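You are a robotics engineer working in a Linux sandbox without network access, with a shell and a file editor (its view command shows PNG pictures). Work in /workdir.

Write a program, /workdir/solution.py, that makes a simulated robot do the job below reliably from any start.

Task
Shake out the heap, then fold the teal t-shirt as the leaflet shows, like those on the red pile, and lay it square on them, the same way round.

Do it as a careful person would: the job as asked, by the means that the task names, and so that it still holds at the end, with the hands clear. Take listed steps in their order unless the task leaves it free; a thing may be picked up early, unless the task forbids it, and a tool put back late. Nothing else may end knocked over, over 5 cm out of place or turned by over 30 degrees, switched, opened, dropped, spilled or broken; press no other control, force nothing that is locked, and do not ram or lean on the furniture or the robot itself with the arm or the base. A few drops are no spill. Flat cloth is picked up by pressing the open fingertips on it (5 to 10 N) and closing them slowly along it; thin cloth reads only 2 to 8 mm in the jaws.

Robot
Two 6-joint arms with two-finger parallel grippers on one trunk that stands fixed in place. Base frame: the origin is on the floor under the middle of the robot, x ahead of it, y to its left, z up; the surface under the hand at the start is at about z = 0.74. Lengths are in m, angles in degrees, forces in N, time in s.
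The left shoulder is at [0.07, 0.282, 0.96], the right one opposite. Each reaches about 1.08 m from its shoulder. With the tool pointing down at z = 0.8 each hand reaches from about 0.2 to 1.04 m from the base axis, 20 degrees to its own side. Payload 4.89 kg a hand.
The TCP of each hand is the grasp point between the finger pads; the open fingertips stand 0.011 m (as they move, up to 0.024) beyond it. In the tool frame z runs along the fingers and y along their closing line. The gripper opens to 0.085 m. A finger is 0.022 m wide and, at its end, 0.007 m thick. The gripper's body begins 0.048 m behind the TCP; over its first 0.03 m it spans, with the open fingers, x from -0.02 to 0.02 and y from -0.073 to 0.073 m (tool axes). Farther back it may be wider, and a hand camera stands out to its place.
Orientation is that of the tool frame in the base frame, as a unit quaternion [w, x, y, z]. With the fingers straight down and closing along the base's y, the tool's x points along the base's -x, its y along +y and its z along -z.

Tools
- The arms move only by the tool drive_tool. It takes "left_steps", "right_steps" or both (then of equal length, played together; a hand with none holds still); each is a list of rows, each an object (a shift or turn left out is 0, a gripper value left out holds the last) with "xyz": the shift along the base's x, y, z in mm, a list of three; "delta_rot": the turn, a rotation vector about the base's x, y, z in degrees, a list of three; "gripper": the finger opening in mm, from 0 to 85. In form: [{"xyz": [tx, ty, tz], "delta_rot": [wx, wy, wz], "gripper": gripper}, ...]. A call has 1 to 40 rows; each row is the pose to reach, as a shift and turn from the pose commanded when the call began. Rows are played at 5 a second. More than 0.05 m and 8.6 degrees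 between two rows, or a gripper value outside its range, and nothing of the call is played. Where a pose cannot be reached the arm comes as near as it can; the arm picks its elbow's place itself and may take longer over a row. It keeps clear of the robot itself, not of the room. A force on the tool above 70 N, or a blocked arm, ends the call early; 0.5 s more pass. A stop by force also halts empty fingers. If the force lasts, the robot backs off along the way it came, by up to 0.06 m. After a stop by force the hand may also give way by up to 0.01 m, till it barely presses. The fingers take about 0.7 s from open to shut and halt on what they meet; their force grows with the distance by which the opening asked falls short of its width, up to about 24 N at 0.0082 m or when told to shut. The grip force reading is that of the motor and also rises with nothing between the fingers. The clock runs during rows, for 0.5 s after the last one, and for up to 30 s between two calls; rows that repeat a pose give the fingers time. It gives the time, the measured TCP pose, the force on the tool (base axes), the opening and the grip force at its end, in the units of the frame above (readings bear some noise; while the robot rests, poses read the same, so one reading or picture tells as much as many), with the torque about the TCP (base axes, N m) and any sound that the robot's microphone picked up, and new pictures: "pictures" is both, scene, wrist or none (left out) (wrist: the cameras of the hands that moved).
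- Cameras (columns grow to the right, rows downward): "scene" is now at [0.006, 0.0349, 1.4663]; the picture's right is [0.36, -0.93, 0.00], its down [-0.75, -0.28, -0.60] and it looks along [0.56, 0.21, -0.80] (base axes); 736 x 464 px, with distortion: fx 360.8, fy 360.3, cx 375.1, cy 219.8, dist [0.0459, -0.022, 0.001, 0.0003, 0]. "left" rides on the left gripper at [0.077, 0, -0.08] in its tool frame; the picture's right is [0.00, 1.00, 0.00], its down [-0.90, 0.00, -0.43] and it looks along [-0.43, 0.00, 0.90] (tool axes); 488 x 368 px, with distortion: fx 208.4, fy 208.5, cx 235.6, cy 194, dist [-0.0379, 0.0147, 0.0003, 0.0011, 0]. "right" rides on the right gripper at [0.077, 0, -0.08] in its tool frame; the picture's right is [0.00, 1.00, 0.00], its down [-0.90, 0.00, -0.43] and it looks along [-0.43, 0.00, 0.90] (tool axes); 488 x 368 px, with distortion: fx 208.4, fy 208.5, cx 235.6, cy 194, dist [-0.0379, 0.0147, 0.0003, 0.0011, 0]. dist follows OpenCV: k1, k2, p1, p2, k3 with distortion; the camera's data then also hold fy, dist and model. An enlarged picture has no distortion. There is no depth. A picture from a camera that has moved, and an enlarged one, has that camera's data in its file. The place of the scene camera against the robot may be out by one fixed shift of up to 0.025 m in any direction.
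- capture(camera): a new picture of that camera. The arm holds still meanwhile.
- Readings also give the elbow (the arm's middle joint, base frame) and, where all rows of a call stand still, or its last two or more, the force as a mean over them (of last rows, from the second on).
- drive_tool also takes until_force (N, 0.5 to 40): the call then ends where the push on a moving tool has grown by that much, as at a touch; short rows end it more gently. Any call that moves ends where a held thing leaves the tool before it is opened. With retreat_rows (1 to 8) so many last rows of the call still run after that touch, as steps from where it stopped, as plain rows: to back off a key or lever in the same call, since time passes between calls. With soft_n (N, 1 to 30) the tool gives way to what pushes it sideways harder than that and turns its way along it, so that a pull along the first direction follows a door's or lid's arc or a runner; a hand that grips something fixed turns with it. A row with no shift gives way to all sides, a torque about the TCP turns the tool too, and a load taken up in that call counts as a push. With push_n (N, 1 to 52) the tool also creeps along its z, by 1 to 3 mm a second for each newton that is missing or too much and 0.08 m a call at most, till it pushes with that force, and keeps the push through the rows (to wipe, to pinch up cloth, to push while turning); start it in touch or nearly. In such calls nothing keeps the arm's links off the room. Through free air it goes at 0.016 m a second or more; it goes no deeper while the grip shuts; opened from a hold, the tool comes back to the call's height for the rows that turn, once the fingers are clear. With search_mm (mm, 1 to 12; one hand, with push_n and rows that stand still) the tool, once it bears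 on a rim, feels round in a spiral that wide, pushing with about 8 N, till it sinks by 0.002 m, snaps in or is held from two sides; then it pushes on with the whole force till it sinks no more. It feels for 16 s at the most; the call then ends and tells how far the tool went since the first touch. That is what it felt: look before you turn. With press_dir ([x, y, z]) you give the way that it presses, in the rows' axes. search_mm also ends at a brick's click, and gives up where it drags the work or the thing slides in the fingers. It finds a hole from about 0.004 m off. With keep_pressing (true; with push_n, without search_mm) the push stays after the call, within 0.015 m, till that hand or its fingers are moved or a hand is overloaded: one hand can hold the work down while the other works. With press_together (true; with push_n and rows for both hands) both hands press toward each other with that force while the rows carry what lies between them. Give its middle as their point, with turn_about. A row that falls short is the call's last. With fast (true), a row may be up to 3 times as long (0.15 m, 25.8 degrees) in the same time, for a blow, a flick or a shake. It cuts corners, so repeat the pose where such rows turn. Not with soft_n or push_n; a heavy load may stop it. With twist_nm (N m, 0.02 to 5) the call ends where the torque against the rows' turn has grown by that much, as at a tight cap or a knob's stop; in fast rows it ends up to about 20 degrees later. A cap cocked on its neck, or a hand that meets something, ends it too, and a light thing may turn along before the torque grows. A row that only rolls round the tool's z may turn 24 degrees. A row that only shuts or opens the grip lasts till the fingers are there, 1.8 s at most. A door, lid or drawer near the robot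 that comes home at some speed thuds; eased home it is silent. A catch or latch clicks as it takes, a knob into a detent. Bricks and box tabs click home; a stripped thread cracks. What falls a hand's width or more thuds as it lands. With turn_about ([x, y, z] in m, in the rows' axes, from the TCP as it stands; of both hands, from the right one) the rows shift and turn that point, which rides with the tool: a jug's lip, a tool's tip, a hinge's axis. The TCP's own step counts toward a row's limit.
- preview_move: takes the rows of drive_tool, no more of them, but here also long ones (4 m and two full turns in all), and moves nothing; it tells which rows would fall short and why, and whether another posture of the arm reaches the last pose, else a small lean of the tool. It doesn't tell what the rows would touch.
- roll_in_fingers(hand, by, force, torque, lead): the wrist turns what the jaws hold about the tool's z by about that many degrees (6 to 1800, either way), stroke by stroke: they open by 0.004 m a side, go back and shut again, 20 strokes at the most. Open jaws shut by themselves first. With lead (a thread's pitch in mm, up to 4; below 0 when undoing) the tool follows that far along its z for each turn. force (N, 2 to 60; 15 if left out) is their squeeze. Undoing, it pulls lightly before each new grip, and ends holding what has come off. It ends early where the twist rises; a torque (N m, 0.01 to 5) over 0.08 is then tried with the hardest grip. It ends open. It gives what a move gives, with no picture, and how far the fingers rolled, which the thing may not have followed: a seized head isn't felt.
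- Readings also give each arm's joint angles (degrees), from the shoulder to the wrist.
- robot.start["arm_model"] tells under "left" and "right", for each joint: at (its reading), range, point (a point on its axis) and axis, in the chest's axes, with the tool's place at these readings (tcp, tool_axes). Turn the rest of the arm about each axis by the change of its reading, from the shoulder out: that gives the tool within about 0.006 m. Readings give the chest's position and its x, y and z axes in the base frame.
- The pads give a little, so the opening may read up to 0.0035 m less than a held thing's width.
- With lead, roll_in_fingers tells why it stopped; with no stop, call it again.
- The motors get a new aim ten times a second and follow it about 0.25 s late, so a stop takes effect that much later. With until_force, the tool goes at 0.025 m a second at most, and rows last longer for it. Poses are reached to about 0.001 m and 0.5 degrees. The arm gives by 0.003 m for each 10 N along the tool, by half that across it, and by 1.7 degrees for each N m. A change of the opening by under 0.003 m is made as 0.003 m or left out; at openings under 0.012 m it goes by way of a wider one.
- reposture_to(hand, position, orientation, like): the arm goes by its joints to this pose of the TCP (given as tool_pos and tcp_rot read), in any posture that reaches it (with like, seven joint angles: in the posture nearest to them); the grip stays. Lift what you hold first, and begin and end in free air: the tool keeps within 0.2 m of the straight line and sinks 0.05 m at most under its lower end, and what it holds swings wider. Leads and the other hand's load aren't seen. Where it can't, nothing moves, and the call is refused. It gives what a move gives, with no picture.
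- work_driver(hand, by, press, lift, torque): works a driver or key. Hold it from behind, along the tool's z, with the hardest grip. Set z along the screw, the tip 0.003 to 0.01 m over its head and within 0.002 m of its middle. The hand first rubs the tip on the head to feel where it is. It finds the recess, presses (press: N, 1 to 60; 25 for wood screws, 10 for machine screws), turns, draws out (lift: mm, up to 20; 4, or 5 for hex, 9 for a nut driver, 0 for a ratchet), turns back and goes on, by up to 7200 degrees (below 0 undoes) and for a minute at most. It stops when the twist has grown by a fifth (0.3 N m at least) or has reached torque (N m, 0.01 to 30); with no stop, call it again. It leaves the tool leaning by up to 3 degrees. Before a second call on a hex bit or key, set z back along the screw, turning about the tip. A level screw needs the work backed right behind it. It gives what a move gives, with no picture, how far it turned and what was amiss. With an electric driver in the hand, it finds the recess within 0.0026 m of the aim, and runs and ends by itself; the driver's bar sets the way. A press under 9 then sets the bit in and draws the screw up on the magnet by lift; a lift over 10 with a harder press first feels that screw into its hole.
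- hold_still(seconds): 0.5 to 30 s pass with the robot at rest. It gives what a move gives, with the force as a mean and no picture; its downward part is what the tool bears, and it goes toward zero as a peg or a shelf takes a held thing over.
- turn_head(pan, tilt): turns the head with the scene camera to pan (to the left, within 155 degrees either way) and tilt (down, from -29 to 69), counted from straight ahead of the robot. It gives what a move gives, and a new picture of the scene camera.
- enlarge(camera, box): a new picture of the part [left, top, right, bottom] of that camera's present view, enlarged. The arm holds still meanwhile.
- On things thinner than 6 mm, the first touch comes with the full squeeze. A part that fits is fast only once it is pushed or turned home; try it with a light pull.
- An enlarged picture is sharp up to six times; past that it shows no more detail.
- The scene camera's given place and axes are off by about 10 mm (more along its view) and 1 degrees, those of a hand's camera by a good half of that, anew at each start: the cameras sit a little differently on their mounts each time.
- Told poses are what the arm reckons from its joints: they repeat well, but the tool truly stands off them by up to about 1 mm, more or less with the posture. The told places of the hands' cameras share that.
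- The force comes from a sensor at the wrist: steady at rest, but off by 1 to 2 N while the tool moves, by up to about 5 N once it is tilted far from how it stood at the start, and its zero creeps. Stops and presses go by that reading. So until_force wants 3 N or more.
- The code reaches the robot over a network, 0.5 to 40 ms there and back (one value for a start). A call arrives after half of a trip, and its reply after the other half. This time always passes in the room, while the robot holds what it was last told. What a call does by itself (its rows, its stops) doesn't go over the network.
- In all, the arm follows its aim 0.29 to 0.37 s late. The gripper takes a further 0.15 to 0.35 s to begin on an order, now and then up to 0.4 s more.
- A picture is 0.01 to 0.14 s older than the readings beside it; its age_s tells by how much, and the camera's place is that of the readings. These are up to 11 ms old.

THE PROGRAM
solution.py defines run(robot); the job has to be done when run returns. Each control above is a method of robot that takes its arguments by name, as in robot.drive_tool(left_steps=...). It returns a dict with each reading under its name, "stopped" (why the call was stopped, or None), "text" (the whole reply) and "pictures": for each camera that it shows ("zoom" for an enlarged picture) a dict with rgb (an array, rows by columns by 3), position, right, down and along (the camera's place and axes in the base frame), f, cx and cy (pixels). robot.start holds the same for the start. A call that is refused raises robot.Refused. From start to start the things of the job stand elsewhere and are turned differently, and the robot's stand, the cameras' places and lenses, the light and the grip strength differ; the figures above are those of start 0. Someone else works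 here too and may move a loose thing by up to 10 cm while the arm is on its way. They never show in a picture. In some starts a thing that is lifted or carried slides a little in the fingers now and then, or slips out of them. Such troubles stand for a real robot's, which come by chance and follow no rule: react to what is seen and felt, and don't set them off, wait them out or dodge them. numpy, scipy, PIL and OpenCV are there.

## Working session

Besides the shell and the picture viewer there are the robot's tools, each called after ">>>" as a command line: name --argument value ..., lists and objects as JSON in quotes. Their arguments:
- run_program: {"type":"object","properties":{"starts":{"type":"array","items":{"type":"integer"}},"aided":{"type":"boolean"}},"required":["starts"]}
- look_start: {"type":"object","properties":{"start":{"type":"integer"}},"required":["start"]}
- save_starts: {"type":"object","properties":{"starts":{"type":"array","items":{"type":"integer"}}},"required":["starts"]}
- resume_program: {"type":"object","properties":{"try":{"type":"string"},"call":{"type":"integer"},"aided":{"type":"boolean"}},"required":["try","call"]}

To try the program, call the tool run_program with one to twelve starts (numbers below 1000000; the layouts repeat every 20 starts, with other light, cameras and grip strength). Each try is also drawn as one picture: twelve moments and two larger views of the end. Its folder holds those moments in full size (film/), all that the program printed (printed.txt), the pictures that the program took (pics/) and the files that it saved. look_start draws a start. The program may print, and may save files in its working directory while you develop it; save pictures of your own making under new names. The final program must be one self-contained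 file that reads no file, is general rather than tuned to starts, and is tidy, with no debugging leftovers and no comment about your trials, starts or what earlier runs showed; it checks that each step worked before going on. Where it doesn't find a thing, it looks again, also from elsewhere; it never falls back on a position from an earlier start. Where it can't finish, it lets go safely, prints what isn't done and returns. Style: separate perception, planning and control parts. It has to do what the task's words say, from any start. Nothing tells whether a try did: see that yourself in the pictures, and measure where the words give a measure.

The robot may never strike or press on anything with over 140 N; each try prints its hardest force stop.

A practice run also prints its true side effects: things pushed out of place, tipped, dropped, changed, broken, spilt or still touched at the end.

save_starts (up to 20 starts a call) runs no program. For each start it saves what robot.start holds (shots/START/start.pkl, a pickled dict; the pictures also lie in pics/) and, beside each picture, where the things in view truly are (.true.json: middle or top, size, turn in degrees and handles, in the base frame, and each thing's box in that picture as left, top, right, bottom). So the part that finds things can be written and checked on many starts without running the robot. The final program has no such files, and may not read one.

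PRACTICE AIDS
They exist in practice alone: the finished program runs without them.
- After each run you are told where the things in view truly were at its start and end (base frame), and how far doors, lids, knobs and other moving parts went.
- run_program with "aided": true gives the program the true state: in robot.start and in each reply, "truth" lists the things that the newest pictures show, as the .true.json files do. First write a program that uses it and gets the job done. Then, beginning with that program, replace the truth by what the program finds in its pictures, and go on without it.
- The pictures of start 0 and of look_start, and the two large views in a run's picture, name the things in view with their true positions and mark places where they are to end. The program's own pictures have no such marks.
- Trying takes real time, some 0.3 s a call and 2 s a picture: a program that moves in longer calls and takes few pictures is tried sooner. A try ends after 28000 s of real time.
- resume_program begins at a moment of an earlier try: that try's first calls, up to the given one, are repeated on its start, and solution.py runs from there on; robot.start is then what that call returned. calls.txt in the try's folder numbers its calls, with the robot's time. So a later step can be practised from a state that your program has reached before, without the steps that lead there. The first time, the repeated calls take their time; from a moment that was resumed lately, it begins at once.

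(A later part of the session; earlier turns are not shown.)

```bash
cd /workdir; for d in runs/028_*; do echo == $d; grep -E "POINTS|FINAL|ONPILE (smoothed|endhead)|^!! (step|turn)|Traceback|>> " $d/log.txt | grep -v "stopped by\|push" | sed -E 's/box .* neck/neck/' | cut -c1-230; done
```

```text
== runs/028_start181
  #65 drive t=104.9 r=1178 l[0.482, 0.136, 0.776] F[-0.9, 1.3, 0.2] o41.6 g0.1 r[0.5, -0.075, 0.776] F[-0.1, -0.6, 0.1] o41.6 g0.1 >> stopped in row 1 (left hand): the force on the tool changed by as much as was asked; the command
  #68 drive t=110.3 r=1282 l[0.487, 0.127, 0.776] F[-0.5, -1.5, -0.3] o6.3 g20.6 r[0.507, -0.064, 0.776] F[0.6, 1.1, -1.6] o5.0 g20.3 >> stopped in row 9 (left hand): the force on the tool changed by as much as was asked; the comm
  POINTS [ 25. -20. 102.  83.] EXT [-113.  102. -105.   89.]
  POINTS [ 44. -39. 109.  90.] EXT [-111.  109. -107.   90.]
  ONPILE smoothed neck [94. -5.] hem [[78.0, 14.0], [96.0, -59.0]] top 0.815
  ONPILE endhead neck [96. -1.] hem [[77.0, 11.0], [94.0, -64.0]] top 0.808
  POINTS [ 49. -48. 109.  92.] EXT [-115.  109. -108.   87.]
  FINAL off 16 size 219x191 ang -1.0 out 5 []
== runs/028_start183
  #65 drive t=103.8 r=1530 l[0.488, 0.128, 0.776] F[-2.0, -0.5, 3.7] o41.6 g0.1 r[0.506, -0.083, 0.776] F[-0.6, 0.6, 1.7] o41.6 g0.1 >> stopped in row 1 (right hand): the force on the tool changed by as much as was asked; the comm
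  #68 drive t=112.9 r=1715 l[0.494, 0.115, 0.776] F[-1.3, -2.8, 1.8] o6.8 g12.8 r[0.511, -0.07, 0.776] F[-0.8, 2.1, 0.1] o5.6 g42.6 >> stopped in row 8 (left hand): the force on the tool changed by as much as was asked; the comman
  #76 drive t=121.3 r=1876 l[0.271, -0.275, 0.964] F[0.8, -4.5, 1.9] o6.4 g12.1 r[0.261, -0.452, 0.965] F[2.0, 5.6, -1.1] o5.6 g42.5 >> the right upper arm leant on something, up to 5 N
  #77 drive t=123.9 r=1940 l[0.404, -0.281, 0.816] F[-1.8, -4.1, 2.1] o6.4 g11.1 r[0.394, -0.463, 0.815] F[-1.1, 3.4, 0.2] o5.6 g42.5 >> the right upper arm leant on something, up to 5 N
  POINTS [ 32. -50. 106.  92.] EXT [-115.  106. -105.   93.]
  POINTS [ 43. -43. 110.  96.] EXT [-113.  110. -105.   95.]
  ONPILE smoothed neck [96. -6.] hem [[78.0, 30.0], [83.0, -37.0]] top 0.816
  #97 drive t=160.7 r=2058 l[0.266, -0.318, 0.893] F[-1.4, -0.5, 2.1] o0.0 g31.6 r[0.284, -0.398, 0.922] F[-0.7, 0.3, -0.5] o0.0 g33.8 >> right hand out of reach, approached as far as the arm can: row 10 (row 10: the arm would mee
!! turn a hand did not get where it had to go
!! step a hand did not get where it had to go
  #99 drive t=162.9 r=2061 l[0.267, -0.318, 0.896] F[1.2, -1.4, 0.9] o45.2 g0.2 r[0.284, -0.398, 0.955] F[-0.7, 0.0, -0.7] o44.4 g0.1 >> left hand out of reach, approached as far as the arm can: row 1 (row 1: the arm would meet th
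  #106 drive t=171.7 r=2098 r[0.375, -0.402, 0.813] F[-0.1, -0.1, 2.8] o50.8 g0.1 >> stopped in row 1 (right hand): the force on the tool changed by as much as was asked; the commanded pose now lies on the row's line, as far along
  #130 drive t=228.4 r=2603 l[0.554, 0.301, 1.173] F[0.4, -2.7, -0.3] o4.0 g43.5 r[0.554, -0.145, 1.174] F[-0.3, 2.7, -0.4] o4.0 g8.5 >> stopped in row 9 (left hand): the force on the tool changed by as much as was asked; the comm
  #145 drive t=256.9 r=2838 l[0.51, 0.19, 1.262] F[0.1, -2.3, -1.0] o3.2 g42.7 r[0.509, -0.035, 1.261] F[-0.5, 2.1, -0.4] o4.0 g29.9 >> stopped in row 4 (left hand): the force on the tool changed by as much as was asked; the comma
  #188 drive t=335.4 r=3393 l[0.554, 0.276, 1.174] F[0.3, -2.6, -0.7] o2.0 g37.7 r[0.553, -0.12, 1.174] F[-0.3, 2.7, -0.3] o5.6 g5.3 >> stopped in row 5 (right hand): the force on the tool changed by as much as was asked; the comm
  #227 drive t=400.0 r=3796 l[0.554, 0.273, 1.174] F[-0.5, -1.3, -0.6] o4.4 g43.0 r[0.553, -0.117, 1.174] F[-0.1, 1.3, -0.1] o6.8 g4.8 >> stopped in row 5 (right hand): the force on the tool changed by as much as was asked; the co
== runs/028_start185
  #65 drive t=101.8 r=1335 l[0.486, 0.137, 0.776] F[1.0, -1.4, 0.6] o42.1 g0.0 r[0.503, -0.076, 0.776] F[0.5, -2.9, 2.0] o42.1 g0.0 >> stopped in row 1 (left hand): the force on the tool changed by as much as was asked; the comman
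  #68 drive t=107.0 r=1431 l[0.493, 0.125, 0.776] F[-0.1, -3.2, -0.8] o5.8 g38.7 r[0.508, -0.063, 0.776] F[-0.1, -0.1, 1.5] o6.5 g38.6 >> stopped in row 8 (left hand): the force on the tool changed by as much as was asked; the com
  POINTS [ 41. -32. 107.  89.] EXT [-114.  107.  -99.  101.]
  POINTS [ 43. -45. 114.  92.] EXT [-111.  114.  -99.  102.]
  ONPILE smoothed neck [103.   2.] hem [[84.0, 44.0], [84.0, -28.0]] top 0.812
  ONPILE endhead neck [103.  -3.] hem [[82.0, 41.0], [83.0, -31.0]] top 0.808
  POINTS [ 48. -52. 111.  96.] EXT [-114.  111. -100.   98.]
  FINAL off 10 size 220x187 ang 2.8 out 4 []
== runs/028_start186
  #65 drive t=101.9 r=1256 l[0.486, 0.128, 0.776] F[0.4, 1.6, -0.5] o41.6 g0.1 r[0.502, -0.082, 0.776] F[0.8, -2.3, -2.9] o41.6 g0.0 >> stopped in row 1 (right hand): the force on the tool changed by as much as was asked; the comm
  #68 drive t=107.8 r=1349 l[0.493, 0.117, 0.777] F[0.9, -0.3, 0.1] o5.9 g20.7 r[0.508, -0.07, 0.776] F[0.8, -0.4, -3.6] o6.9 g20.9 >> stopped in row 8 (left hand): the force on the tool changed by as much as was asked; the comman
  POINTS [ 10. -32.  99.  86.] EXT [-113.   99. -100.   98.]
  POINTS [ 36. -52. 113.  96.] EXT [-109.  113.  -99.   98.]
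  ONPILE smoothed neck [101. -10.] hem [[78.0, 26.0], [79.0, -31.0]] top 0.815
  #99 drive t=158.9 r=1742 l[0.348, -0.353, 0.957] F[0.6, 1.2, 0.5] o0.0 g17.3 r[0.349, -0.543, 0.95] F[0.8, -1.5, -2.5] o0.0 g16.9 >> left hand out of reach, approached as far as the arm can: row 10 (row 10: the arm would meet th
!! turn a hand did not get where it had to go
!! step a hand did not get where it had to go
  #108 drive t=171.2 r=1779 r[0.422, -0.584, 0.812] F[0.0, 0.3, 2.1] o50.5 g0.3 >> stopped in row 1 (right hand): the force on the tool changed by as much as was asked; the commanded pose now lies on the row's line, as far along a
  #132 drive t=219.4 r=2225 l[0.554, 0.294, 1.174] F[0.6, -1.8, 0.9] o3.6 g20.9 r[0.554, -0.193, 1.174] F[-0.2, 2.4, -0.4] o3.3 g20.7 >> stopped in row 10 (left hand): the force on the tool changed by as much as was asked; the com
  #147 drive t=246.2 r=2436 l[0.51, 0.186, 1.262] F[-0.1, -2.0, 0.4] o2.6 g4.1 r[0.51, -0.086, 1.262] F[-0.4, 1.9, -0.6] o5.3 g21.2 >> stopped in row 6 (right hand): the force on the tool changed by as much as was asked; the comma
  #166 drive t=279.2 r=2673 l[0.554, 0.295, 1.173] F[1.0, -3.0, 0.4] o3.6 g21.0 r[0.554, -0.195, 1.175] F[0.4, 3.0, -0.9] o5.0 g21.0 >> stopped in row 7 (right hand): the force on the tool changed by as much as was asked; the comm
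  #181 drive t=304.7 r=2858 l[0.554, 0.272, 1.174] F[0.0, -2.7, 0.5] o2.6 g5.5 r[0.555, -0.172, 1.174] F[-0.3, 2.8, -0.8] o4.0 g20.5 >> stopped in row 8 (left hand): the force on the tool changed by as much as was asked; the comma
== runs/028_start188
  #69 drive t=102.3 r=1392 l[0.486, 0.126, 0.776] F[0.7, -0.7, 0.4] o41.9 g0.1 r[0.502, -0.077, 0.776] F[2.4, 1.8, 0.5] o42.2 g0.2 >> stopped in row 1 (right hand): the force on the tool changed by as much as was asked; the comman
  #72 drive t=111.9 r=1550 l[0.491, 0.117, 0.776] F[0.8, -2.4, 0.0] o5.3 g42.9 r[0.506, -0.068, 0.776] F[2.7, 2.3, -0.3] o6.3 g14.4 >> stopped in row 9 (left hand): the force on the tool changed by as much as was asked; the comman
!! turn the shirt came unfolded
!! step the shirt came unfolded
  #87 drive t=130.6 r=1791 l[0.432, 0.126, 0.773] F[0.0, 0.2, 2.4] o50.5 g1.1 >> stopped in row 2 (left hand): the force on the tool changed by as much as was asked; the commanded pose now lies on the row's line, as far along as t
  #110 drive t=174.7 r=2252 l[0.554, 0.288, 1.174] F[-0.1, -2.4, -0.4] o3.3 g43.0 r[0.554, -0.115, 1.174] F[-0.3, 2.0, -0.4] o4.0 g9.7 >> stopped in row 8 (left hand): the force on the tool changed by as much as was asked; the com
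  #144 drive t=233.6 r=2684 l[0.554, 0.282, 1.174] F[0.1, -2.0, 0.1] o3.3 g42.4 r[0.554, -0.11, 1.174] F[-0.3, 2.2, -0.5] o3.3 g29.7 >> stopped in row 10 (right hand): the force on the tool changed by as much as was asked; the com
!! step the shirt was out of sight
  #226 drive t=364.1 r=3531 l[0.476, 0.091, 0.791] F[0.3, 0.6, 2.3] o50.5 g1.2 >> stopped in row 2 (left hand): the force on the tool changed by as much as was asked; the commanded pose now lies on the row's line, as far along as 
  #249 drive t=407.7 r=3946 l[0.554, 0.303, 1.174] F[-0.3, -1.9, 0.0] o5.0 g8.3 r[0.554, -0.13, 1.174] F[-0.9, 1.8, -1.0] o3.6 g42.6 >> stopped in row 10 (left hand): the force on the tool changed by as much as was asked; the comm
== runs/028_start190
  #65 drive t=102.3 r=1318 l[0.49, 0.133, 0.776] F[1.4, -1.8, 1.0] o42.1 g0.1 r[0.498, -0.079, 0.776] F[0.5, 5.2, -0.8] o42.5 g0.0 >> stopped in row 1 (left hand): the force on the tool changed by as much as was asked; the command
  #68 drive t=108.3 r=1411 l[0.496, 0.124, 0.776] F[0.9, -3.6, 0.4] o5.5 g43.3 r[0.502, -0.069, 0.776] F[0.2, 7.6, -1.8] o5.9 g43.7 >> stopped in row 9 (right hand): the force on the tool changed by as much as was asked; the comma
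  POINTS [ 56. -25. 101.  76.] EXT [-106.  101.  -96.   91.]
  POINTS [ 19. -43. 107.  79.] EXT [-102.  107.  -97.   91.]
  POINTS [ 43. -48. 111.  95.] EXT [-101.  111.  -96.   92.]
  ONPILE smoothed neck [102.   1.] hem [[80.0, 37.0], [79.0, -47.0]] top 0.816
  #106 drive t=170.8 r=1859 l[0.307, -0.224, 0.931] F[1.8, -1.2, 0.2] o0.0 g33.0 r[0.305, -0.367, 0.936] F[0.4, 4.9, -1.0] o0.0 g35.5 >> right hand out of reach, approached as far as the arm can: row 8 (row 8: the arm would meet t
!! turn a hand did not get where it had to go
!! step a hand did not get where it had to go
  #115 drive t=183.0 r=1897 r[0.387, -0.368, 0.813] F[0.3, -0.6, 2.8] o49.9 g0.2 >> stopped in row 1 (right hand): the force on the tool changed by as much as was asked; the commanded pose now lies on the row's line, as far along 
  #139 drive t=231.5 r=2363 l[0.555, 0.244, 1.174] F[-0.3, -2.4, -0.6] o4.3 g27.8 r[0.554, -0.127, 1.174] F[0.2, 2.1, -0.6] o2.0 g34.8 >> stopped in row 7 (left hand): the force on the tool changed by as much as was asked; the com
  #154 drive t=259.9 r=2610 l[0.554, 0.282, 1.174] F[-0.1, -1.8, -0.8] o2.0 g44.2 r[0.555, -0.165, 1.174] F[0.1, 0.7, -0.1] o2.7 g6.7 >> stopped in row 13 (right hand): the force on the tool changed by as much as was asked; the co
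  #169 drive t=286.0 r=2827 l[0.554, 0.284, 1.174] F[-0.1, -2.0, -0.6] o2.3 g15.3 r[0.555, -0.162, 1.174] F[-0.3, 1.1, -0.1] o4.3 g13.3 >> stopped in row 8 (right hand): the force on the tool changed by as much as was asked; the c
== runs/028_start192
  #72 drive t=106.0 r=1336 l[0.504, 0.135, 0.775] F[-0.5, 0.8, 1.5] o42.5 g0.0 r[0.507, -0.079, 0.776] F[-0.8, 0.4, 1.3] o41.5 g0.0 >> stopped in row 1 (right hand): the force on the tool changed by as much as was asked; the comma
  #75 drive t=112.0 r=1433 l[0.51, 0.127, 0.777] F[0.4, -0.9, 1.8] o6.5 g20.6 r[0.51, -0.07, 0.776] F[-1.4, 2.3, 1.7] o6.8 g20.7 >> stopped in row 9 (right hand): the force on the tool changed by as much as was asked; the commande
  POINTS [ 25. -29. 108.  93.] EXT [-108.  108.  -92.  102.]
  POINTS [ 46. -53. 113.  99.] EXT [-107.  113.  -93.  103.]
  ONPILE smoothed neck [106.  -6.] hem [[84.0, 50.0], [81.0, -38.0]] top 0.813
  ONPILE endhead neck [105.  -9.] hem [[83.0, 46.0], [81.0, -42.0]] top 0.809
  POINTS [ 41. -58. 112.  99.] EXT [-108.  112.  -97.   99.]
  FINAL off 6 size 217x187 ang 1.0 out 6 []
== runs/028_start193
  #65 drive t=101.8 r=1273 l[0.478, 0.153, 0.776] F[-3.3, -1.0, 1.1] o42.0 g0.1 r[0.507, -0.053, 0.776] F[-2.8, 2.5, 0.0] o42.3 g0.1 >> stopped in row 1 (left hand): the force on the tool changed by as much as was asked; the comma
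  #68 drive t=107.1 r=1369 l[0.485, 0.143, 0.776] F[-3.2, -1.7, -0.3] o5.9 g28.4 r[0.51, -0.042, 0.776] F[-3.1, 4.5, -0.7] o5.9 g28.8 >> stopped in row 9 (right hand): the force on the tool changed by as much as was asked; the com
  POINTS [ 12. -33. 105.  83.] EXT [-110.  105. -102.   90.]
  POINTS [ 36. -42. 107.  88.] EXT [-108.  107. -103.   91.]
  POINTS [ 39. -45. 107.  90.] EXT [-108.  107. -103.   91.]
  ONPILE smoothed neck [96.  1.] hem [[83.0, 27.0], [92.0, -44.0]] top 0.816
  #106 drive t=171.2 r=1812 l[0.31, -0.276, 0.922] F[-3.4, 0.4, -0.2] o0.0 g23.5 r[0.318, -0.414, 0.894] F[-1.5, 1.9, -0.3] o0.0 g22.6 >> left hand out of reach, approached as far as the arm can: row 10 (row 10: the arm would meet
!! turn a hand did not get where it had to go
!! step a hand did not get where it had to go
  #115 drive t=185.6 r=1848 r[0.412, -0.373, 0.812] F[-0.2, -0.4, 3.3] o50.0 g0.7 >> stopped in row 1 (right hand): the force on the tool changed by as much as was asked; the commanded pose now lies on the row's line, as far along
  #139 drive t=232.6 r=2365 l[0.554, 0.357, 1.174] F[-0.6, -1.8, 0.0] o6.6 g15.5 r[0.554, -0.049, 1.174] F[0.0, 2.2, 0.2] o3.8 g28.9 >> stopped in row 9 (left hand): the force on the tool changed by as much as was asked; the comma
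  #154 drive t=260.1 r=2582 l[0.51, 0.278, 1.262] F[-0.7, -2.3, 0.0] o2.4 g5.7 r[0.51, 0.022, 1.261] F[-0.2, 1.8, 0.2] o4.6 g29.1 >> stopped in row 6 (left hand): the force on the tool changed by as much as was asked; the commande
  #193 drive t=332.3 r=3088 l[0.554, 0.382, 1.174] F[-0.6, -1.6, -0.1] o2.8 g29.3 r[0.554, -0.082, 1.174] F[-0.3, 2.0, 0.5] o2.8 g28.7 >> stopped in row 9 (left hand): the force on the tool changed by as much as was asked; the com
  #232 drive t=396.6 r=3576 l[0.554, 0.34, 1.174] F[-1.1, -2.3, -0.3] o4.9 g28.5 r[0.554, -0.04, 1.174] F[-0.6, 2.4, 1.0] o3.5 g29.3 >> stopped in row 6 (right hand): the force on the tool changed by as much as was asked; the comm
== runs/028_start194
  #76 drive t=117.7 r=1628 l[0.497, 0.13, 0.776] F[2.2, 1.3, 3.5] o42.3 g0.1 r[0.514, -0.078, 0.776] F[2.0, 1.9, 0.5] o42.3 g0.0 >> stopped in row 1 (right hand): the force on the tool changed by as much as was asked; the commande
  #79 drive t=123.6 r=1731 l[0.504, 0.124, 0.776] F[2.3, -0.2, 3.0] o4.8 g40.6 r[0.518, -0.069, 0.776] F[1.7, 2.5, 0.4] o5.7 g41.3 >> stopped in row 9 (left hand): the force on the tool changed by as much as was asked; the command
  POINTS [ 33. -27.  98.  83.] EXT [-111.   98.  -92.   94.]
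  POINTS [ 43. -50. 111.  95.] EXT [-107.  111.  -93.   93.]
  ONPILE smoothed neck [102.  -5.] hem [[77.0, 31.0], [81.0, -43.0]] top 0.813
  ONPILE endhead neck [104.  -4.] hem [[78.0, 32.0], [82.0, -43.0]] top 0.807
  POINTS [ 46. -52. 111.  96.] EXT [-108.  111.  -94.   93.]
  FINAL off 3 size 214x182 ang -0.8 out 5 []
== runs/028_start196
  #65 drive t=98.8 r=1250 l[0.486, 0.13, 0.776] F[-1.3, 1.3, -1.0] o41.9 g0.2 r[0.497, -0.083, 0.775] F[-0.8, -2.3, -1.8] o42.5 g0.1 >> stopped in row 1 (left hand): the force on the tool changed by as much as was asked; the comma
  #68 drive t=104.0 r=1345 l[0.494, 0.117, 0.775] F[-1.3, -0.3, -1.6] o6.5 g26.9 r[0.502, -0.07, 0.776] F[-0.9, -0.2, -1.7] o5.9 g26.7 >> stopped in row 7 (left hand): the force on the tool changed by as much as was asked; the com
  POINTS [ 26. -34. 106.  86.] EXT [-123.  106. -100.   97.]
  POINTS [ 27. -51. 108.  93.] EXT [-122.  108. -101.   98.]
  POINTS [ 48. -53. 112.  98.] EXT [-121.  112. -100.   99.]
< truncated lines 115-147 >
...drive t=231.2 r=2316 l[0.554, 0.272, 1.174] F[-0.5, -2.0, -0.8] o5.9 g18.7 r[0.554, -0.139, 1.173] F[-0.2, 1.5, 0.2] o3.2 g26.3 >> stops so far: 1
  #143 drive t=234.8 r=2355 l[0.35, 0.272, 0.786] F[0.3, -0.9, -0.5] o5.9 g18.7 r[0.35, -0.14, 0.787] F[0.2, 1.7, 0.3] o3.2 g26.3 >> stops so far: 1
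  #144 drive t=236.2 r=2363 l[0.35, 0.272, 0.786] F[0.3, 0.3, -0.1] o44.8 g0.1 r[0.35, -0.14, 0.787] F[0.4, 0.5, 0.4] o44.8 g0.1 >> stops so far: 1
  #145 drive t=237.3 r=2365 l[0.35, 0.272, 0.885] F[0.3, -0.3, -1.2] o44.8 g0.1 r[0.35, -0.14, 0.887] F[-0.1, 0.1, 0.0] o44.8 g0.0 >> stops so far: 1
  #146 drive t=239.6 r=2367 l[0.549, 0.29, 1.226] F[-0.2, 0.6, -0.8] o44.8 g0.1 r[0.548, -0.29, 1.225] F[-0.4, 0.2, 0.3] o44.8 g0.1 >> stops so far: 1
  #149 drive t=243.0 r=2372 l[0.326, 0.272, 0.843] F[-0.8, -0.4, -0.1] o36.0 g0.0 r[0.538, 0.059, 0.844] F[-0.4, 0.1, 0.3] o36.0 g0.1 >> stops so far: 1
  #150 drive t=244.2 r=2376 l[0.325, 0.272, 0.77] F[-0.8, 0.9, 3.0] o36.0 g0.2 r[0.537, 0.059, 0.769] F[-0.5, 0.4, 0.8] o36.0 g0.0 >> stops so far: 1
  #151 drive t=250.3 r=2442 l[0.325, 0.271, 0.77] F[0.3, 0.4, 7.6] o4.0 g27.1 r[0.537, 0.059, 0.767] F[-1.5, 0.3, 7.2] o5.6 g3.0 >> stops so far: 1
  #152 drive t=252.0 r=2467 l[0.324, 0.272, 0.848] F[-0.1, -0.7, -0.6] o3.6 g26.7 r[0.537, 0.059, 0.844] F[-0.4, 0.5, 0.2] o3.2 g27.1 >> stops so far: 1
  #153 drive t=254.2 r=2490 l[0.554, 0.206, 1.174] F[-0.7, 0.2, -1.4] o3.6 g26.6 r[0.554, -0.075, 1.174] F[-0.1, 0.8, -0.1] o3.2 g27.0 >> stops so far: 1
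  #154 drive t=256.4 r=2504 l[0.554, 0.234, 1.174] F[-0.9, -1.5, -0.4] o3.6 g27.0 r[0.554, -0.103, 1.173] F[0.1, 2.1, -0.1] o3.2 g26.7 >> stops so far: 1 stopped in row 8 (left hand): the force on the tool changed by as much as wa
  #155 drive t=257.2 r=2508 l[0.554, 0.227, 1.174] F[-0.2, -0.2, -0.8] o3.6 g26.7 r[0.554, -0.095, 1.174] F[-0.2, 0.4, 0.0] o3.2 g26.7 >> stops so far: 1
  #156 drive t=259.1 r=2525 l[0.554, 0.226, 1.174] F[-0.2, -0.5, -0.3] o3.6 g27.0 r[0.554, -0.095, 1.174] F[-0.3, 1.2, 0.7] o3.2 g27.1 >> stops so far: 1
  #158 drive t=262.6 r=2564 l[0.35, 0.227, 0.786] F[0.6, -0.6, -0.7] o3.6 g27.1 r[0.35, -0.095, 0.786] F[0.2, 0.7, 0.5] o3.2 g26.7 >> stops so far: 1
  #159 drive t=264.7 r=2579 l[0.35, 0.227, 0.786] F[0.7, 0.0, -0.7] o44.8 g0.1 r[0.35, -0.095, 0.786] F[-0.1, 0.5, 0.4] o45.5 g0.0 >> stops so far: 1
  #160 drive t=265.8 r=2585 l[0.35, 0.227, 0.886] F[-0.3, 0.2, -1.0] o44.8 g0.0 r[0.349, -0.095, 0.886] F[0.1, 0.3, 0.1] o45.5 g0.0 >> stops so far: 1
  #161 drive t=267.2 r=2588 l[0.55, 0.291, 1.224] F[0.3, -0.2, -0.9] o44.8 g0.0 r[0.55, -0.289, 1.224] F[-0.3, 0.4, 0.7] o45.5 g0.2 >> stops so far: 1
  #164 drive t=269.6 r=2593 l[0.511, 0.272, 0.844] F[-0.3, -0.5, 0.3] o35.6 g0.1 r[0.332, 0.173, 0.844] F[-0.4, 0.8, 0.4] o36.4 g0.0 >> stops so far: 1
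  #165 drive t=270.9 r=2597 l[0.511, 0.273, 0.769] F[0.3, 0.1, -0.1] o35.6 g0.0 r[0.332, 0.173, 0.769] F[-0.1, 0.5, 0.9] o36.4 g0.5 >> stops so far: 1
  #166 drive t=276.9 r=2656 l[0.511, 0.273, 0.766] F[0.2, -0.7, 7.3] o2.9 g27.2 r[0.332, 0.174, 0.767] F[0.9, 0.0, 7.0] o2.3 g26.5 >> stops so far: 1
  #167 drive t=278.0 r=2667 l[0.51, 0.274, 0.842] F[-1.2, 0.2, -0.9] o2.3 g26.8 r[0.331, 0.173, 0.844] F[-0.4, 0.6, 0.1] o2.3 g26.4 >> stops so far: 1
  #168 drive t=280.5 r=2694 l[0.51, 0.158, 1.262] F[0.2, 0.0, -1.3] o2.3 g27.0 r[0.51, -0.027, 1.262] F[0.1, 0.4, -0.1] o2.3 g26.5 >> stops so far: 1
  #169 drive t=282.6 r=2709 l[0.51, 0.187, 1.262] F[-0.8, -1.7, -0.3] o2.3 g26.9 r[0.51, -0.054, 1.262] F[-0.5, 1.3, 0.0] o2.3 g26.8 >> stops so far: 1 stopped in row 8 (left hand): the force on the tool changed by as much as was 
  #170 drive t=283.5 r=2715 l[0.511, 0.179, 1.262] F[0.1, 0.2, -0.2] o2.3 g26.9 r[0.51, -0.047, 1.262] F[0.0, 0.7, 0.2] o2.3 g26.8 >> stops so far: 1
  #171 drive t=285.5 r=2734 l[0.51, 0.179, 1.262] F[-0.2, -0.2, -0.6] o2.3 g26.6 r[0.51, -0.047, 1.262] F[0.0, 0.7, 0.1] o2.3 g26.7 >> stops so far: 1
  #174 drive t=289.8 r=2783 l[0.351, 0.179, 1.108] F[-0.3, -0.7, -0.2] o2.3 g26.7 r[0.35, -0.046, 1.107] F[-0.1, 0.6, -0.2] o2.3 g26.8 >> stops so far: 1
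  #175 drive t=294.3 r=2819 l[0.717, 0.179, 0.785] F[-0.9, 0.0, -0.2] o2.3 g26.8 r[0.718, -0.047, 0.786] F[-0.7, 0.5, 0.5] o2.3 g26.8 >> stops so far: 1
  #176 drive t=296.0 r=2832 l[0.717, 0.179, 0.785] F[-0.9, 0.5, -0.3] o22.3 g0.1 r[0.718, -0.047, 0.786] F[-0.4, 0.3, 0.3] o22.3 g0.0 >> stops so far: 1
  #177 drive t=297.4 r=2840 l[0.762, 0.179, 0.845] F[-0.4, -0.1, -1.3] o22.3 g0.1 r[0.763, -0.047, 0.846] F[0.0, 0.5, 0.0] o22.3 g0.0 >> stops so far: 1
  #178 drive t=299.1 r=2842 l[0.652, 0.196, 0.824] F[-0.1, -0.3, -0.1] o0.0 g19.5 r[0.653, -0.064, 0.824] F[0.2, 0.3, 0.8] o0.0 g20.0 >> stops so far: 1
  #179 drive t=301.8 r=2854 l[0.753, 0.197, 0.834] F[-0.4, 0.0, -0.5] o0.0 g19.3 r[0.753, -0.064, 0.834] F[0.1, 0.8, -0.1] o0.0 g20.0 >> stops so far: 1
  #180 drive t=304.6 r=2857 l[0.551, 0.29, 1.224] F[-0.2, -0.6, -0.2] o0.0 g19.7 r[0.552, -0.29, 1.223] F[-0.2, 0.5, 0.3] o0.0 g19.9 >> stops so far: 1
  #183 drive t=307.5 r=2862 l[0.482, 0.183, 0.844] F[-0.4, 0.3, 0.1] o36.0 g0.0 r[0.459, -0.106, 0.845] F[0.1, 0.6, 0.6] o36.0 g0.0 >> stops so far: 1
  #184 drive t=308.7 r=2865 l[0.482, 0.183, 0.77] F[-0.3, -0.4, 1.1] o36.0 g0.1 r[0.461, -0.104, 0.77] F[0.0, 0.3, 2.6] o36.0 g0.1 >> stops so far: 1
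  #185 drive t=312.2 r=2903 l[0.482, 0.182, 0.768] F[-0.4, -1.2, 7.7] o3.6 g26.3 r[0.462, -0.104, 0.77] F[-0.6, -0.4, 7.6] o4.0 g27.0 >> stops so far: 1
  #186 drive t=313.3 r=2913 l[0.481, 0.183, 0.845] F[0.4, -1.0, -1.0] o3.2 g26.1 r[0.461, -0.104, 0.846] F[0.0, 0.5, 0.0] o4.0 g27.1 >> stops so far: 1
  #187 drive t=315.1 r=2928 l[0.554, 0.2, 1.175] F[-1.1, -0.7, -1.1] o3.2 g26.9 r[0.553, -0.067, 1.174] F[-0.1, 0.4, -0.1] o3.6 g26.6 >> stops so far: 1
  #188 drive t=318.7 r=2959 l[0.554, 0.262, 1.174] F[-0.1, -2.5, -1.2] o3.2 g26.6 r[0.554, -0.13, 1.174] F[-0.2, 3.0, 0.4] o3.6 g27.2 >> stops so far: 1 stopped in row 15 (right hand): the force on the tool changed by as much as w
  #189 drive t=319.5 r=2969 l[0.554, 0.254, 1.174] F[-0.4, -0.4, -0.9] o3.2 g26.7 r[0.554, -0.122, 1.174] F[-0.1, 1.2, 0.0] o3.6 g26.6 >> stops so far: 1
  #190 drive t=321.4 r=2988 l[0.555, 0.255, 1.174] F[-0.6, -1.0, -0.8] o3.2 g26.9 r[0.554, -0.122, 1.174] F[0.0, 1.5, 0.3] o3.6 g26.8 >> stops so far: 1
  #192 drive t=324.9 r=3026 l[0.35, 0.254, 0.787] F[0.7, -0.8, -0.4] o3.2 g26.3 r[0.35, -0.122, 0.786] F[0.6, 1.1, 0.3] o3.6 g26.6 >> stops so far: 1
  #193 drive t=327.0 r=3038 l[0.35, 0.254, 0.787] F[0.4, 0.3, -0.6] o44.8 g0.0 r[0.35, -0.122, 0.786] F[0.4, 0.4, 0.2] o44.8 g0.1 >> stops so far: 1
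  #194 drive t=328.1 r=3043 l[0.35, 0.254, 0.887] F[-0.6, -0.4, 0.3] o44.8 g0.1 r[0.35, -0.122, 0.886] F[-0.5, 0.5, 0.4] o44.8 g0.0 >> stops so far: 1
  #195 drive t=329.5 r=3044 l[0.549, 0.29, 1.223] F[-1.0, -0.6, -0.4] o44.8 g0.0 r[0.55, -0.29, 1.224] F[-0.3, 0.4, 0.7] o44.8 g0.1 >> stops so far: 1
  #198 drive t=331.7 r=3049 l[0.608, 0.253, 0.845] F[-0.3, 0.3, 0.1] o29.5 g0.1 r[0.646, -0.025, 0.843] F[-0.1, 0.2, 0.7] o30.1 g0.0 >> stops so far: 1
  #199 drive t=333.0 r=3053 l[0.608, 0.253, 0.769] F[0.2, -0.3, -0.3] o29.5 g0.0 r[0.647, -0.025, 0.77] F[0.0, 0.5, 0.3] o30.1 g0.1 >> stops so far: 1
  #200 drive t=339.1 r=3142 l[0.609, 0.252, 0.766] F[-0.4, 0.2, 8.7] o4.0 g27.2 r[0.647, -0.024, 0.767] F[-1.5, -0.1, 7.0] o2.9 g9.2 >> stops so far: 1
  #201 drive t=340.1 r=3158 l[0.608, 0.252, 0.842] F[-0.1, 0.1, -0.4] o4.0 g26.5 r[0.646, -0.024, 0.843] F[-0.2, 0.6, 0.0] o2.9 g9.1 >> stops so far: 1
  #202 drive t=342.4 r=3183 l[0.51, 0.192, 1.261] F[0.0, -0.3, -0.4] o4.0 g26.8 r[0.51, -0.059, 1.262] F[0.2, 0.9, -0.4] o2.9 g8.4 >> stops so far: 1
  #203 drive t=343.9 r=3199 l[0.511, 0.211, 1.262] F[-0.7, -1.1, -0.5] o4.0 g26.9 r[0.511, -0.079, 1.262] F[-0.2, 0.9, 0.2] o2.9 g9.1 >> stops so far: 1
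  #204 drive t=344.7 r=3205 l[0.51, 0.204, 1.262] F[-0.1, 0.5, -1.1] o4.0 g26.5 r[0.51, -0.072, 1.262] F[0.1, 0.5, 0.0] o2.9 g8.7 >> stops so far: 1
  #205 drive t=346.7 r=3219 l[0.51, 0.203, 1.262] F[-0.1, 0.1, -0.6] o4.0 g26.7 r[0.511, -0.071, 1.262] F[-0.1, 0.1, 0.3] o2.9 g8.6 >> stops so far: 1
  #208 drive t=350.3 r=3269 l[0.35, 0.203, 1.106] F[-0.8, -0.1, -0.8] o4.0 g27.1 r[0.35, -0.071, 1.106] F[-0.1, 0.4, -0.4] o2.3 g8.7 >> stops so far: 1
  #209 drive t=353.9 r=3299 l[0.718, 0.204, 0.787] F[-1.2, -0.5, -0.9] o4.0 g26.8 r[0.718, -0.072, 0.787] F[-0.4, 0.4, 0.6] o2.3 g8.5 >> stops so far: 1
  #210 drive t=355.2 r=3306 l[0.718, 0.204, 0.786] F[-0.5, 0.5, -1.1] o22.0 g0.1 r[0.718, -0.072, 0.787] F[-0.1, 0.4, 0.4] o21.6 g0.1 >> stops so far: 1
  #211 drive t=356.7 r=3309 l[0.763, 0.204, 0.847] F[-0.5, 0.1, -0.5] o22.0 g0.1 r[0.763, -0.072, 0.846] F[-0.1, 0.4, -0.1] o21.6 g0.2 >> stops so far: 1
  #212 drive t=358.4 r=3311 l[0.653, 0.197, 0.824] F[-0.5, 0.4, -0.4] o0.0 g21.4 r[0.653, -0.064, 0.824] F[0.0, 0.2, 0.6] o0.0 g21.9 >> stops so far: 1
  #213 drive t=361.1 r=3321 l[0.753, 0.196, 0.834] F[-0.3, 0.2, -0.8] o0.0 g21.8 r[0.754, -0.064, 0.834] F[0.0, 0.3, 0.1] o0.0 g21.8 >> stops so far: 1
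  #214 drive t=362.9 r=3323 l[0.55, 0.289, 1.224] F[-0.3, 0.5, -0.3] o0.0 g22.1 r[0.55, -0.29, 1.224] F[0.0, 0.2, 0.2] o0.0 g21.6 >> stops so far: 1
  #217 drive t=365.1 r=3328 r[0.408, -0.073, 0.824] F[0.4, 0.3, 0.4] o0.0 g22.2 >> stops so far: 1
  #218 drive t=368.4 r=3341 r[0.468, -0.199, 0.834] F[-0.1, 0.2, -0.2] o0.0 g21.9 >> stops so far: 1
  #219 drive t=369.9 r=3342 r[0.549, -0.29, 1.224] F[-0.1, 0.8, 0.1] o0.0 g21.4 >> stops so far: 1
  #222 drive t=371.9 r=3347 l[0.388, 0.215, 0.845] F[0.4, -0.5, -0.7] o36.0 g0.0 r[0.442, -0.17, 0.844] F[0.3, 0.5, 1.0] o36.0 g0.0 >> stops so far: 1
  #223 drive t=373.2 r=3350 l[0.388, 0.216, 0.768] F[0.2, -0.7, 0.1] o36.0 g0.0 r[0.443, -0.17, 0.769] F[-0.1, 0.1, 1.5] o36.0 g0.0 >> stops so far: 1
  #224 drive t=375.8 r=3370 l[0.388, 0.216, 0.766] F[0.9, 0.0, 5.2] o2.9 g19.9 r[0.443, -0.169, 0.769] F[0.7, 2.1, 6.0] o3.6 g26.8 >> stops so far: 1
  #225 drive t=376.9 r=3379 l[0.388, 0.216, 0.844] F[0.8, -0.8, -0.2] o2.3 g20.3 r[0.443, -0.17, 0.846] F[0.2, 1.5, -0.4] o3.6 g26.8 >> stops so far: 1
  #226 drive t=379.0 r=3396 l[0.553, 0.251, 1.175] F[0.2, 0.3, -0.9] o2.3 g20.2 r[0.554, -0.119, 1.174] F[0.3, 0.6, -0.2] o3.6 g26.5 >> stops so far: 1
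  #227 drive t=380.6 r=3411 l[0.554, 0.266, 1.174] F[-0.1, -3.0, -0.5] o2.3 g20.5 r[0.554, -0.133, 1.173] F[0.1, 2.4, 0.1] o3.6 g27.0 >> stops so far: 1 stopped in row 5 (left hand): the force on the tool changed by as much as was
  #228 drive t=381.4 r=3417 l[0.554, 0.258, 1.174] F[-0.1, 0.0, -1.1] o2.3 g20.1 r[0.554, -0.125, 1.174] F[0.1, 1.1, 0.5] o3.6 g27.0 >> stops so far: 1
  #229 drive t=383.3 r=3437 l[0.554, 0.258, 1.174] F[-0.8, -0.9, -0.1] o2.3 g20.1 r[0.554, -0.125, 1.174] F[0.0, 0.8, 0.5] o3.6 g26.6 >> stops so far: 1
  #231 drive t=387.0 r=3483 l[0.35, 0.257, 0.786] F[0.1, 0.9, -0.3] o2.3 g20.2 r[0.35, -0.126, 0.786] F[0.6, 0.7, 0.4] o3.6 g26.6 >> stops so far: 1
  #232 drive t=389.1 r=3497 l[0.35, 0.257, 0.786] F[0.1, 0.8, 0.2] o45.5 g0.0 r[0.35, -0.126, 0.786] F[0.6, 0.2, 0.5] o45.2 g0.1 >> stops so far: 1
  #233 drive t=390.2 r=3498 l[0.35, 0.258, 0.886] F[-0.2, -0.5, -0.7] o45.5 g0.0 r[0.35, -0.126, 0.887] F[-0.1, 0.4, 0.2] o45.2 g0.1 >> stops so far: 1
  #234 drive t=392.5 r=3501 l[0.55, 0.29, 1.224] F[0.3, -0.1, -0.4] o45.5 g0.0 r[0.549, -0.29, 1.224] F[-0.3, 0.1, 0.3] o45.2 g0.0 >> stops so far: 1
  #237 drive t=394.5 r=3505 l[0.647, 0.194, 0.844] F[0.0, 0.5, -0.3] o30.4 g0.1 r[0.658, -0.085, 0.844] F[0.1, 0.4, 1.1] o30.1 g0.0 >> stops so far: 1
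  #238 drive t=396.7 r=3512 l[0.65, 0.194, 0.769] F[-0.9, 1.0, -0.2] o30.4 g0.1 r[0.658, -0.086, 0.768] F[0.3, 0.2, 1.0] o30.1 g0.2 >> stops so far: 1
  #239 drive t=402.7 r=3558 l[0.65, 0.194, 0.766] F[-2.1, 0.6, 7.0] o4.3 g8.1 r[0.658, -0.086, 0.767] F[1.0, -0.2, 6.9] o3.2 g7.5 >> stops so far: 1
  #240 drive t=403.8 r=3584 l[0.649, 0.193, 0.843] F[-1.2, 0.5, -0.9] o4.3 g7.1 r[0.658, -0.087, 0.843] F[0.1, -0.1, -0.1] o3.2 g7.1 >> stops so far: 1
  #241 drive t=406.1 r=3636 l[0.51, 0.191, 1.261] F[-0.6, 0.2, -1.0] o4.0 g6.4 r[0.51, -0.059, 1.261] F[0.3, 0.2, -0.1] o3.2 g7.3 >> stops so far: 1
  #242 drive t=407.5 r=3657 l[0.51, 0.211, 1.261] F[0.3, -1.0, -0.5] o4.0 g6.6 r[0.51, -0.078, 1.262] F[-0.1, 1.1, 0.3] o3.2 g7.3 >> stops so far: 1
  #243 drive t=408.4 r=3667 l[0.51, 0.203, 1.261] F[0.2, 0.3, -0.7] o4.0 g5.9 r[0.509, -0.071, 1.262] F[0.1, 0.2, -0.2] o3.2 g7.3 >> stops so far: 1
  #244 drive t=410.3 r=3690 l[0.51, 0.203, 1.262] F[0.0, 0.3, -0.6] o4.0 g5.7 r[0.51, -0.071, 1.262] F[-0.1, 0.2, 0.5] o3.2 g7.6 >> stops so far: 1
  #247 drive t=413.9 r=3721 l[0.349, 0.203, 1.106] F[0.0, 0.6, -1.2] o4.0 g5.5 r[0.349, -0.071, 1.107] F[0.1, 0.4, 0.3] o3.2 g6.9 >> stops so far: 1
  #248 drive t=417.8 r=3765 l[0.718, 0.204, 0.786] F[-0.7, 0.5, -0.2] o3.6 g5.3 r[0.718, -0.072, 0.786] F[-0.5, 0.4, 0.5] o3.2 g7.2 >> stops so far: 1
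  #249 drive t=419.5 r=3777 l[0.719, 0.204, 0.787] F[0.2, 0.5, -0.5] o21.6 g0.0 r[0.718, -0.072, 0.786] F[-0.2, 0.4, 0.5] o22.3 g0.0 >> stops so far: 1
  #250 drive t=420.9 r=3779 l[0.763, 0.204, 0.847] F[-0.2, -0.3, -1.1] o21.6 g0.0 r[0.764, -0.072, 0.846] F[-0.2, 0.4, 0.0] o22.3 g0.0 >> stops so far: 1
== runs/028_start197
  #65 drive t=99.9 r=1289 l[0.489, 0.131, 0.776] F[3.1, -0.7, 1.3] o42.0 g0.0 r[0.494, -0.081, 0.776] F[-1.0, 2.2, 2.1] o42.4 g0.0 >> stopped in row 1 (right hand): the force on the tool changed by as much as was asked; the comman
  #68 drive t=105.5 r=1390 l[0.495, 0.122, 0.776] F[3.6, -3.5, 1.2] o5.3 g41.8 r[0.499, -0.071, 0.777] F[-0.5, 5.1, 0.1] o5.7 g41.5 >> stopped in row 9 (left hand): the force on the tool changed by as much as was asked; the comman
  POINTS [ 21. -18. 105.  86.] EXT [-110.  105.  -97.   98.]
  POINTS [ 47. -47. 109.  96.] EXT [-106.  109.  -98.   99.]
  ONPILE smoothed neck [101.  -5.] hem [[79.0, 39.0], [73.0, -38.0]] top 0.817
  ONPILE endhead neck [103.  -5.] hem [[78.0, 35.0], [69.0, -44.0]] top 0.81
  POINTS [ 47. -55. 112.  98.] EXT [-107.  112. -100.   95.]
  FINAL off 9 size 214x185 ang 2.2 out 4 []
== runs/028_start199
  #65 drive t=100.5 r=1434 l[0.486, 0.135, 0.776] F[-0.8, 0.7, 4.6] o42.0 g0.0 r[0.495, -0.078, 0.775] F[-1.5, -1.4, 3.6] o42.0 g0.0 >> stopped in row 1 (left hand): the force on the tool changed by as much as was asked; the comma
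  #68 drive t=106.1 r=1526 l[0.492, 0.125, 0.776] F[-2.0, -0.8, 3.0] o5.6 g35.0 r[0.501, -0.066, 0.776] F[-0.9, 0.5, 2.5] o6.0 g35.3 >> stopped in row 9 (left hand): the force on the tool changed by as much as was asked; the comma
  POINTS [ 18. -14.  96.  83.] EXT [-115.   96.  -99.   92.]
  POINTS [ 44. -36. 106.  93.] EXT [-111.  106.  -99.   94.]
  POINTS [ 47. -42. 107.  94.] EXT [-111.  107. -100.   94.]
  ONPILE smoothed neck [99. -1.] hem [[89.0, 45.0], [83.0, -34.0]] top 0.817
  ONPILE endhead neck [100.  -4.] hem [[89.0, 39.0], [82.0, -39.0]] top 0.809
  POINTS [ 49. -50. 109.  95.] EXT [-112.  109. -102.   91.]
  FINAL off 10 size 217x189 ang 1.0 out 2 []
```

```bash
cd /workdir && python dev/flow.py 028 181,183,185,186,188,190,192,193,194,196,197,199
```

```text
181 ([] 7) fold_side@14 ([-1] 7) fold_side@36 ([-1,1] 5) fold_hem@54 stroke_hem@72 (pk 0.221x0.182 beyond 0.004 crease 0.000 True) swing_round@77 (pk 0.241x0.181 beyond 0.005 crease 0.000 True) (pk 0.240x0.181 beyond 0.005 crease 0.000 True) scoop_up@99 inspect@170 end@179

183 ([] 6) fold_side@11 ([-1] 6) fold_side@32 ([-1,1] 4) fold_hem@53 stroke_hem@71 (pk 0.221x0.182 beyond 0.003 crease 0.000 True) swing_round@76 (pk 0.238x0.181 beyond 0.004 crease 0.000 True) (pk 0.238x0.181 beyond 0.004 crease 0.000 True) scoop_up@98 LEANT LEANT <<a hand did not get where it had to go>> let_go@160 ENDS@165 corn@222 HEMC@240 HEM@240 HEMC@276 HEM@276 ([] 14 T[1]) fold_side@312 ([] 16 T[1]) SLEEVES@320 corn@320 ([] 23 T[1]) HEM@346 ([] 14 T[1,-1]) fold_side@378 ([] 19 T[1,-1]) SLEEVES@385 corn@385 HEM@411 end@422

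185 ([] 6) fold_side@10 ([-1] 5) fold_side@32 ([-1,1] 5) fold_hem@53 stroke_hem@70 (pk 0.224x0.182 beyond 0.005 crease 0.000 True) swing_round@77 (pk 0.241x0.182 beyond 0.003 crease 0.000 True) (pk 0.241x0.182 beyond 0.004 crease 0.000 True) scoop_up@96 inspect@165 end@173

186 ([] 6) fold_side@12 ([-1] 5) fold_side@29 ([-1,1] 5) fold_hem@50 stroke_hem@69 (pk 0.223x0.183 beyond 0.006 crease 0.000 True) swing_round@75 (pk 0.240x0.181 beyond 0.004 crease 0.000 True) (pk 0.240x0.181 beyond 0.003 crease 0.000 True) scoop_up@96 <<a hand did not get where it had to go>> let_go@158 ENDS@164 corn@213 HEMC@230 HEM@230 corn@265 corn@289 HEM@315 ([] 18) fold_side@351 ([-1] 21) fold_side@373 ([-1,1] 12) fold_hem@396 stroke_hem@413 (pk 0.222x0.180 beyond 0.003 crease 0.000 True) swing_round@419 end@421

188 ([] 6) fold_side@13 ([-1] 6) fold_side@34 ([-1,1] 21) fold_hem@51 stroke_hem@71 (pk 0.215x0.177 beyond 0.011 crease 0.016 True) swing_round@77 (pk 0.233x0.174 beyond 0.013 crease 0.003 True) (pk 0.233x0.174 beyond 0.013 crease 0.003 True) scoop_up@97 <<the shirt came unfolded>> let_go@115 ENDS@124 corn@168 ([] 33 T[-1]) HEM@187 ([] 18 T[1,-1]) SLEEVES@221 corn@221 HEM@245 ([] 13 T[1]) fold_side@281 ([-1] 15 T[1]) fold_side@302 draw_right@302 ([-1] 16) fold_side@310 let_go@331 <<the shirt was out of sight>> let_go@355 ENDS@358 corn@402 corn@417 end@420

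190 ([] 7) fold_side@12 ([-1] 6) fold_side@33 ([-1,1] 5) fold_hem@54 stroke_hem@70 (pk 0.224x0.184 beyond 0.002 crease 0.000 True) swing_round@76 (pk 0.241x0.182 beyond 0.008 crease 0.001 True) (pk 0.241x0.182 beyond 0.008 crease 0.002 True) scoop_up@96 <<a hand did not get where it had to go>> let_go@170 ENDS@176 corn@226 corn@244 corn@271 HEM@296 ([] 14) fold_side@330 ([-1] 10) fold_side@351 ([-1,1] 13) fold_hem@373 stroke_hem@391 (pk 0.223x0.193 beyond 0.004 crease 0.000 True) swing_round@398 (pk 0.242x0.190 beyond 0.005 crease 0.000 True) swing_round@413 end@420

192 ([] 7) fold_side@10 ([-1] 6) fold_side@31 ([-1,1] 5) fold_hem@52 stroke_hem@64 (pk 0.223x0.183 beyond 0.005 crease 0.000 True) swing_round@70 (pk 0.241x0.185 beyond 0.004 crease 0.000 True) swing_round@84 (pk 0.241x0.184 beyond 0.004 crease 0.000 True) (pk 0.241x0.184 beyond 0.004 crease 0.000 True) scoop_up@100 inspect@172 end@181

193 ([] 6) fold_side@13 ([-1] 6) fold_side@32 ([-1,1] 4) fold_hem@54 stroke_hem@68 (pk 0.222x0.178 beyond 0.004 crease 0.000 True) swing_round@75 (pk 0.237x0.178 beyond 0.004 crease 0.000 True) (pk 0.238x0.178 beyond 0.004 crease 0.000 True) scoop_up@96 <<a hand did not get where it had to go>> let_go@171 ENDS@177 corn@226 HEMC@244 HEM@244 ENDS@280 corn@326 HEM@343 ([] 10 T[1,-1]) fold_side@373 ([] 12 T[1,-1]) SLEEVES@380 corn@380 HEM@408 end@420

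194 ([] 8) fold_side@11 ([-1] 7) fold_side@28 ([-1,1] 5) fold_hem@49 stroke_hem@76 (pk 0.220x0.181 beyond 0.004 crease 0.000 True) swing_round@82 (pk 0.239x0.179 beyond 0.005 crease 0.000 True) swing_round@96 (pk 0.240x0.179 beyond 0.004 crease 0.000 True) (pk 0.240x0.179 beyond 0.003 crease 0.000 True) scoop_up@112 inspect@182 end@192

196 ([] 6) fold_side@13 ([-1] 7) fold_side@32 ([-1,1] 4) fold_hem@49 stroke_hem@65 (pk 0.229x0.181 beyond 0.003 crease 0.000 True) swing_round@72 (pk 0.244x0.182 beyond 0.003 crease 0.000 True) (pk 0.244x0.183 beyond 0.003 crease 0.000 True) scoop_up@93 <<a hand did not get where it had to go>> let_go@165 ENDS@172 corn@222 corn@239 HEMC@267 HEM@267 SLEEVES@304 corn@304 HEM@329 ([] 16 T[1]) fold_side@362 ([] 20 T[1]) SLEEVES@369 corn@369 ([] 22 T[1]) HEM@392 end@420

197 ([] 5) fold_side@10 ([-1] 6) fold_side@30 ([-1,1] 6) fold_hem@53 stroke_hem@66 (pk 0.222x0.181 beyond 0.004 crease 0.000 True) swing_round@73 (pk 0.242x0.180 beyond 0.004 crease 0.000 True) (pk 0.242x0.181 beyond 0.003 crease 0.000 True) scoop_up@94 inspect@164 end@175

199 ([] 6) fold_side@11 ([-1] 6) fold_side@32 ([-1,1] 5) fold_hem@52 stroke_hem@69 (pk 0.220x0.182 beyond 0.003 crease 0.000 True) swing_round@74 (pk 0.237x0.181 beyond 0.008 crease 0.000 True) (pk 0.237x0.181 beyond 0.007 crease 0.000 True) scoop_up@95 inspect@185 end@196
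```

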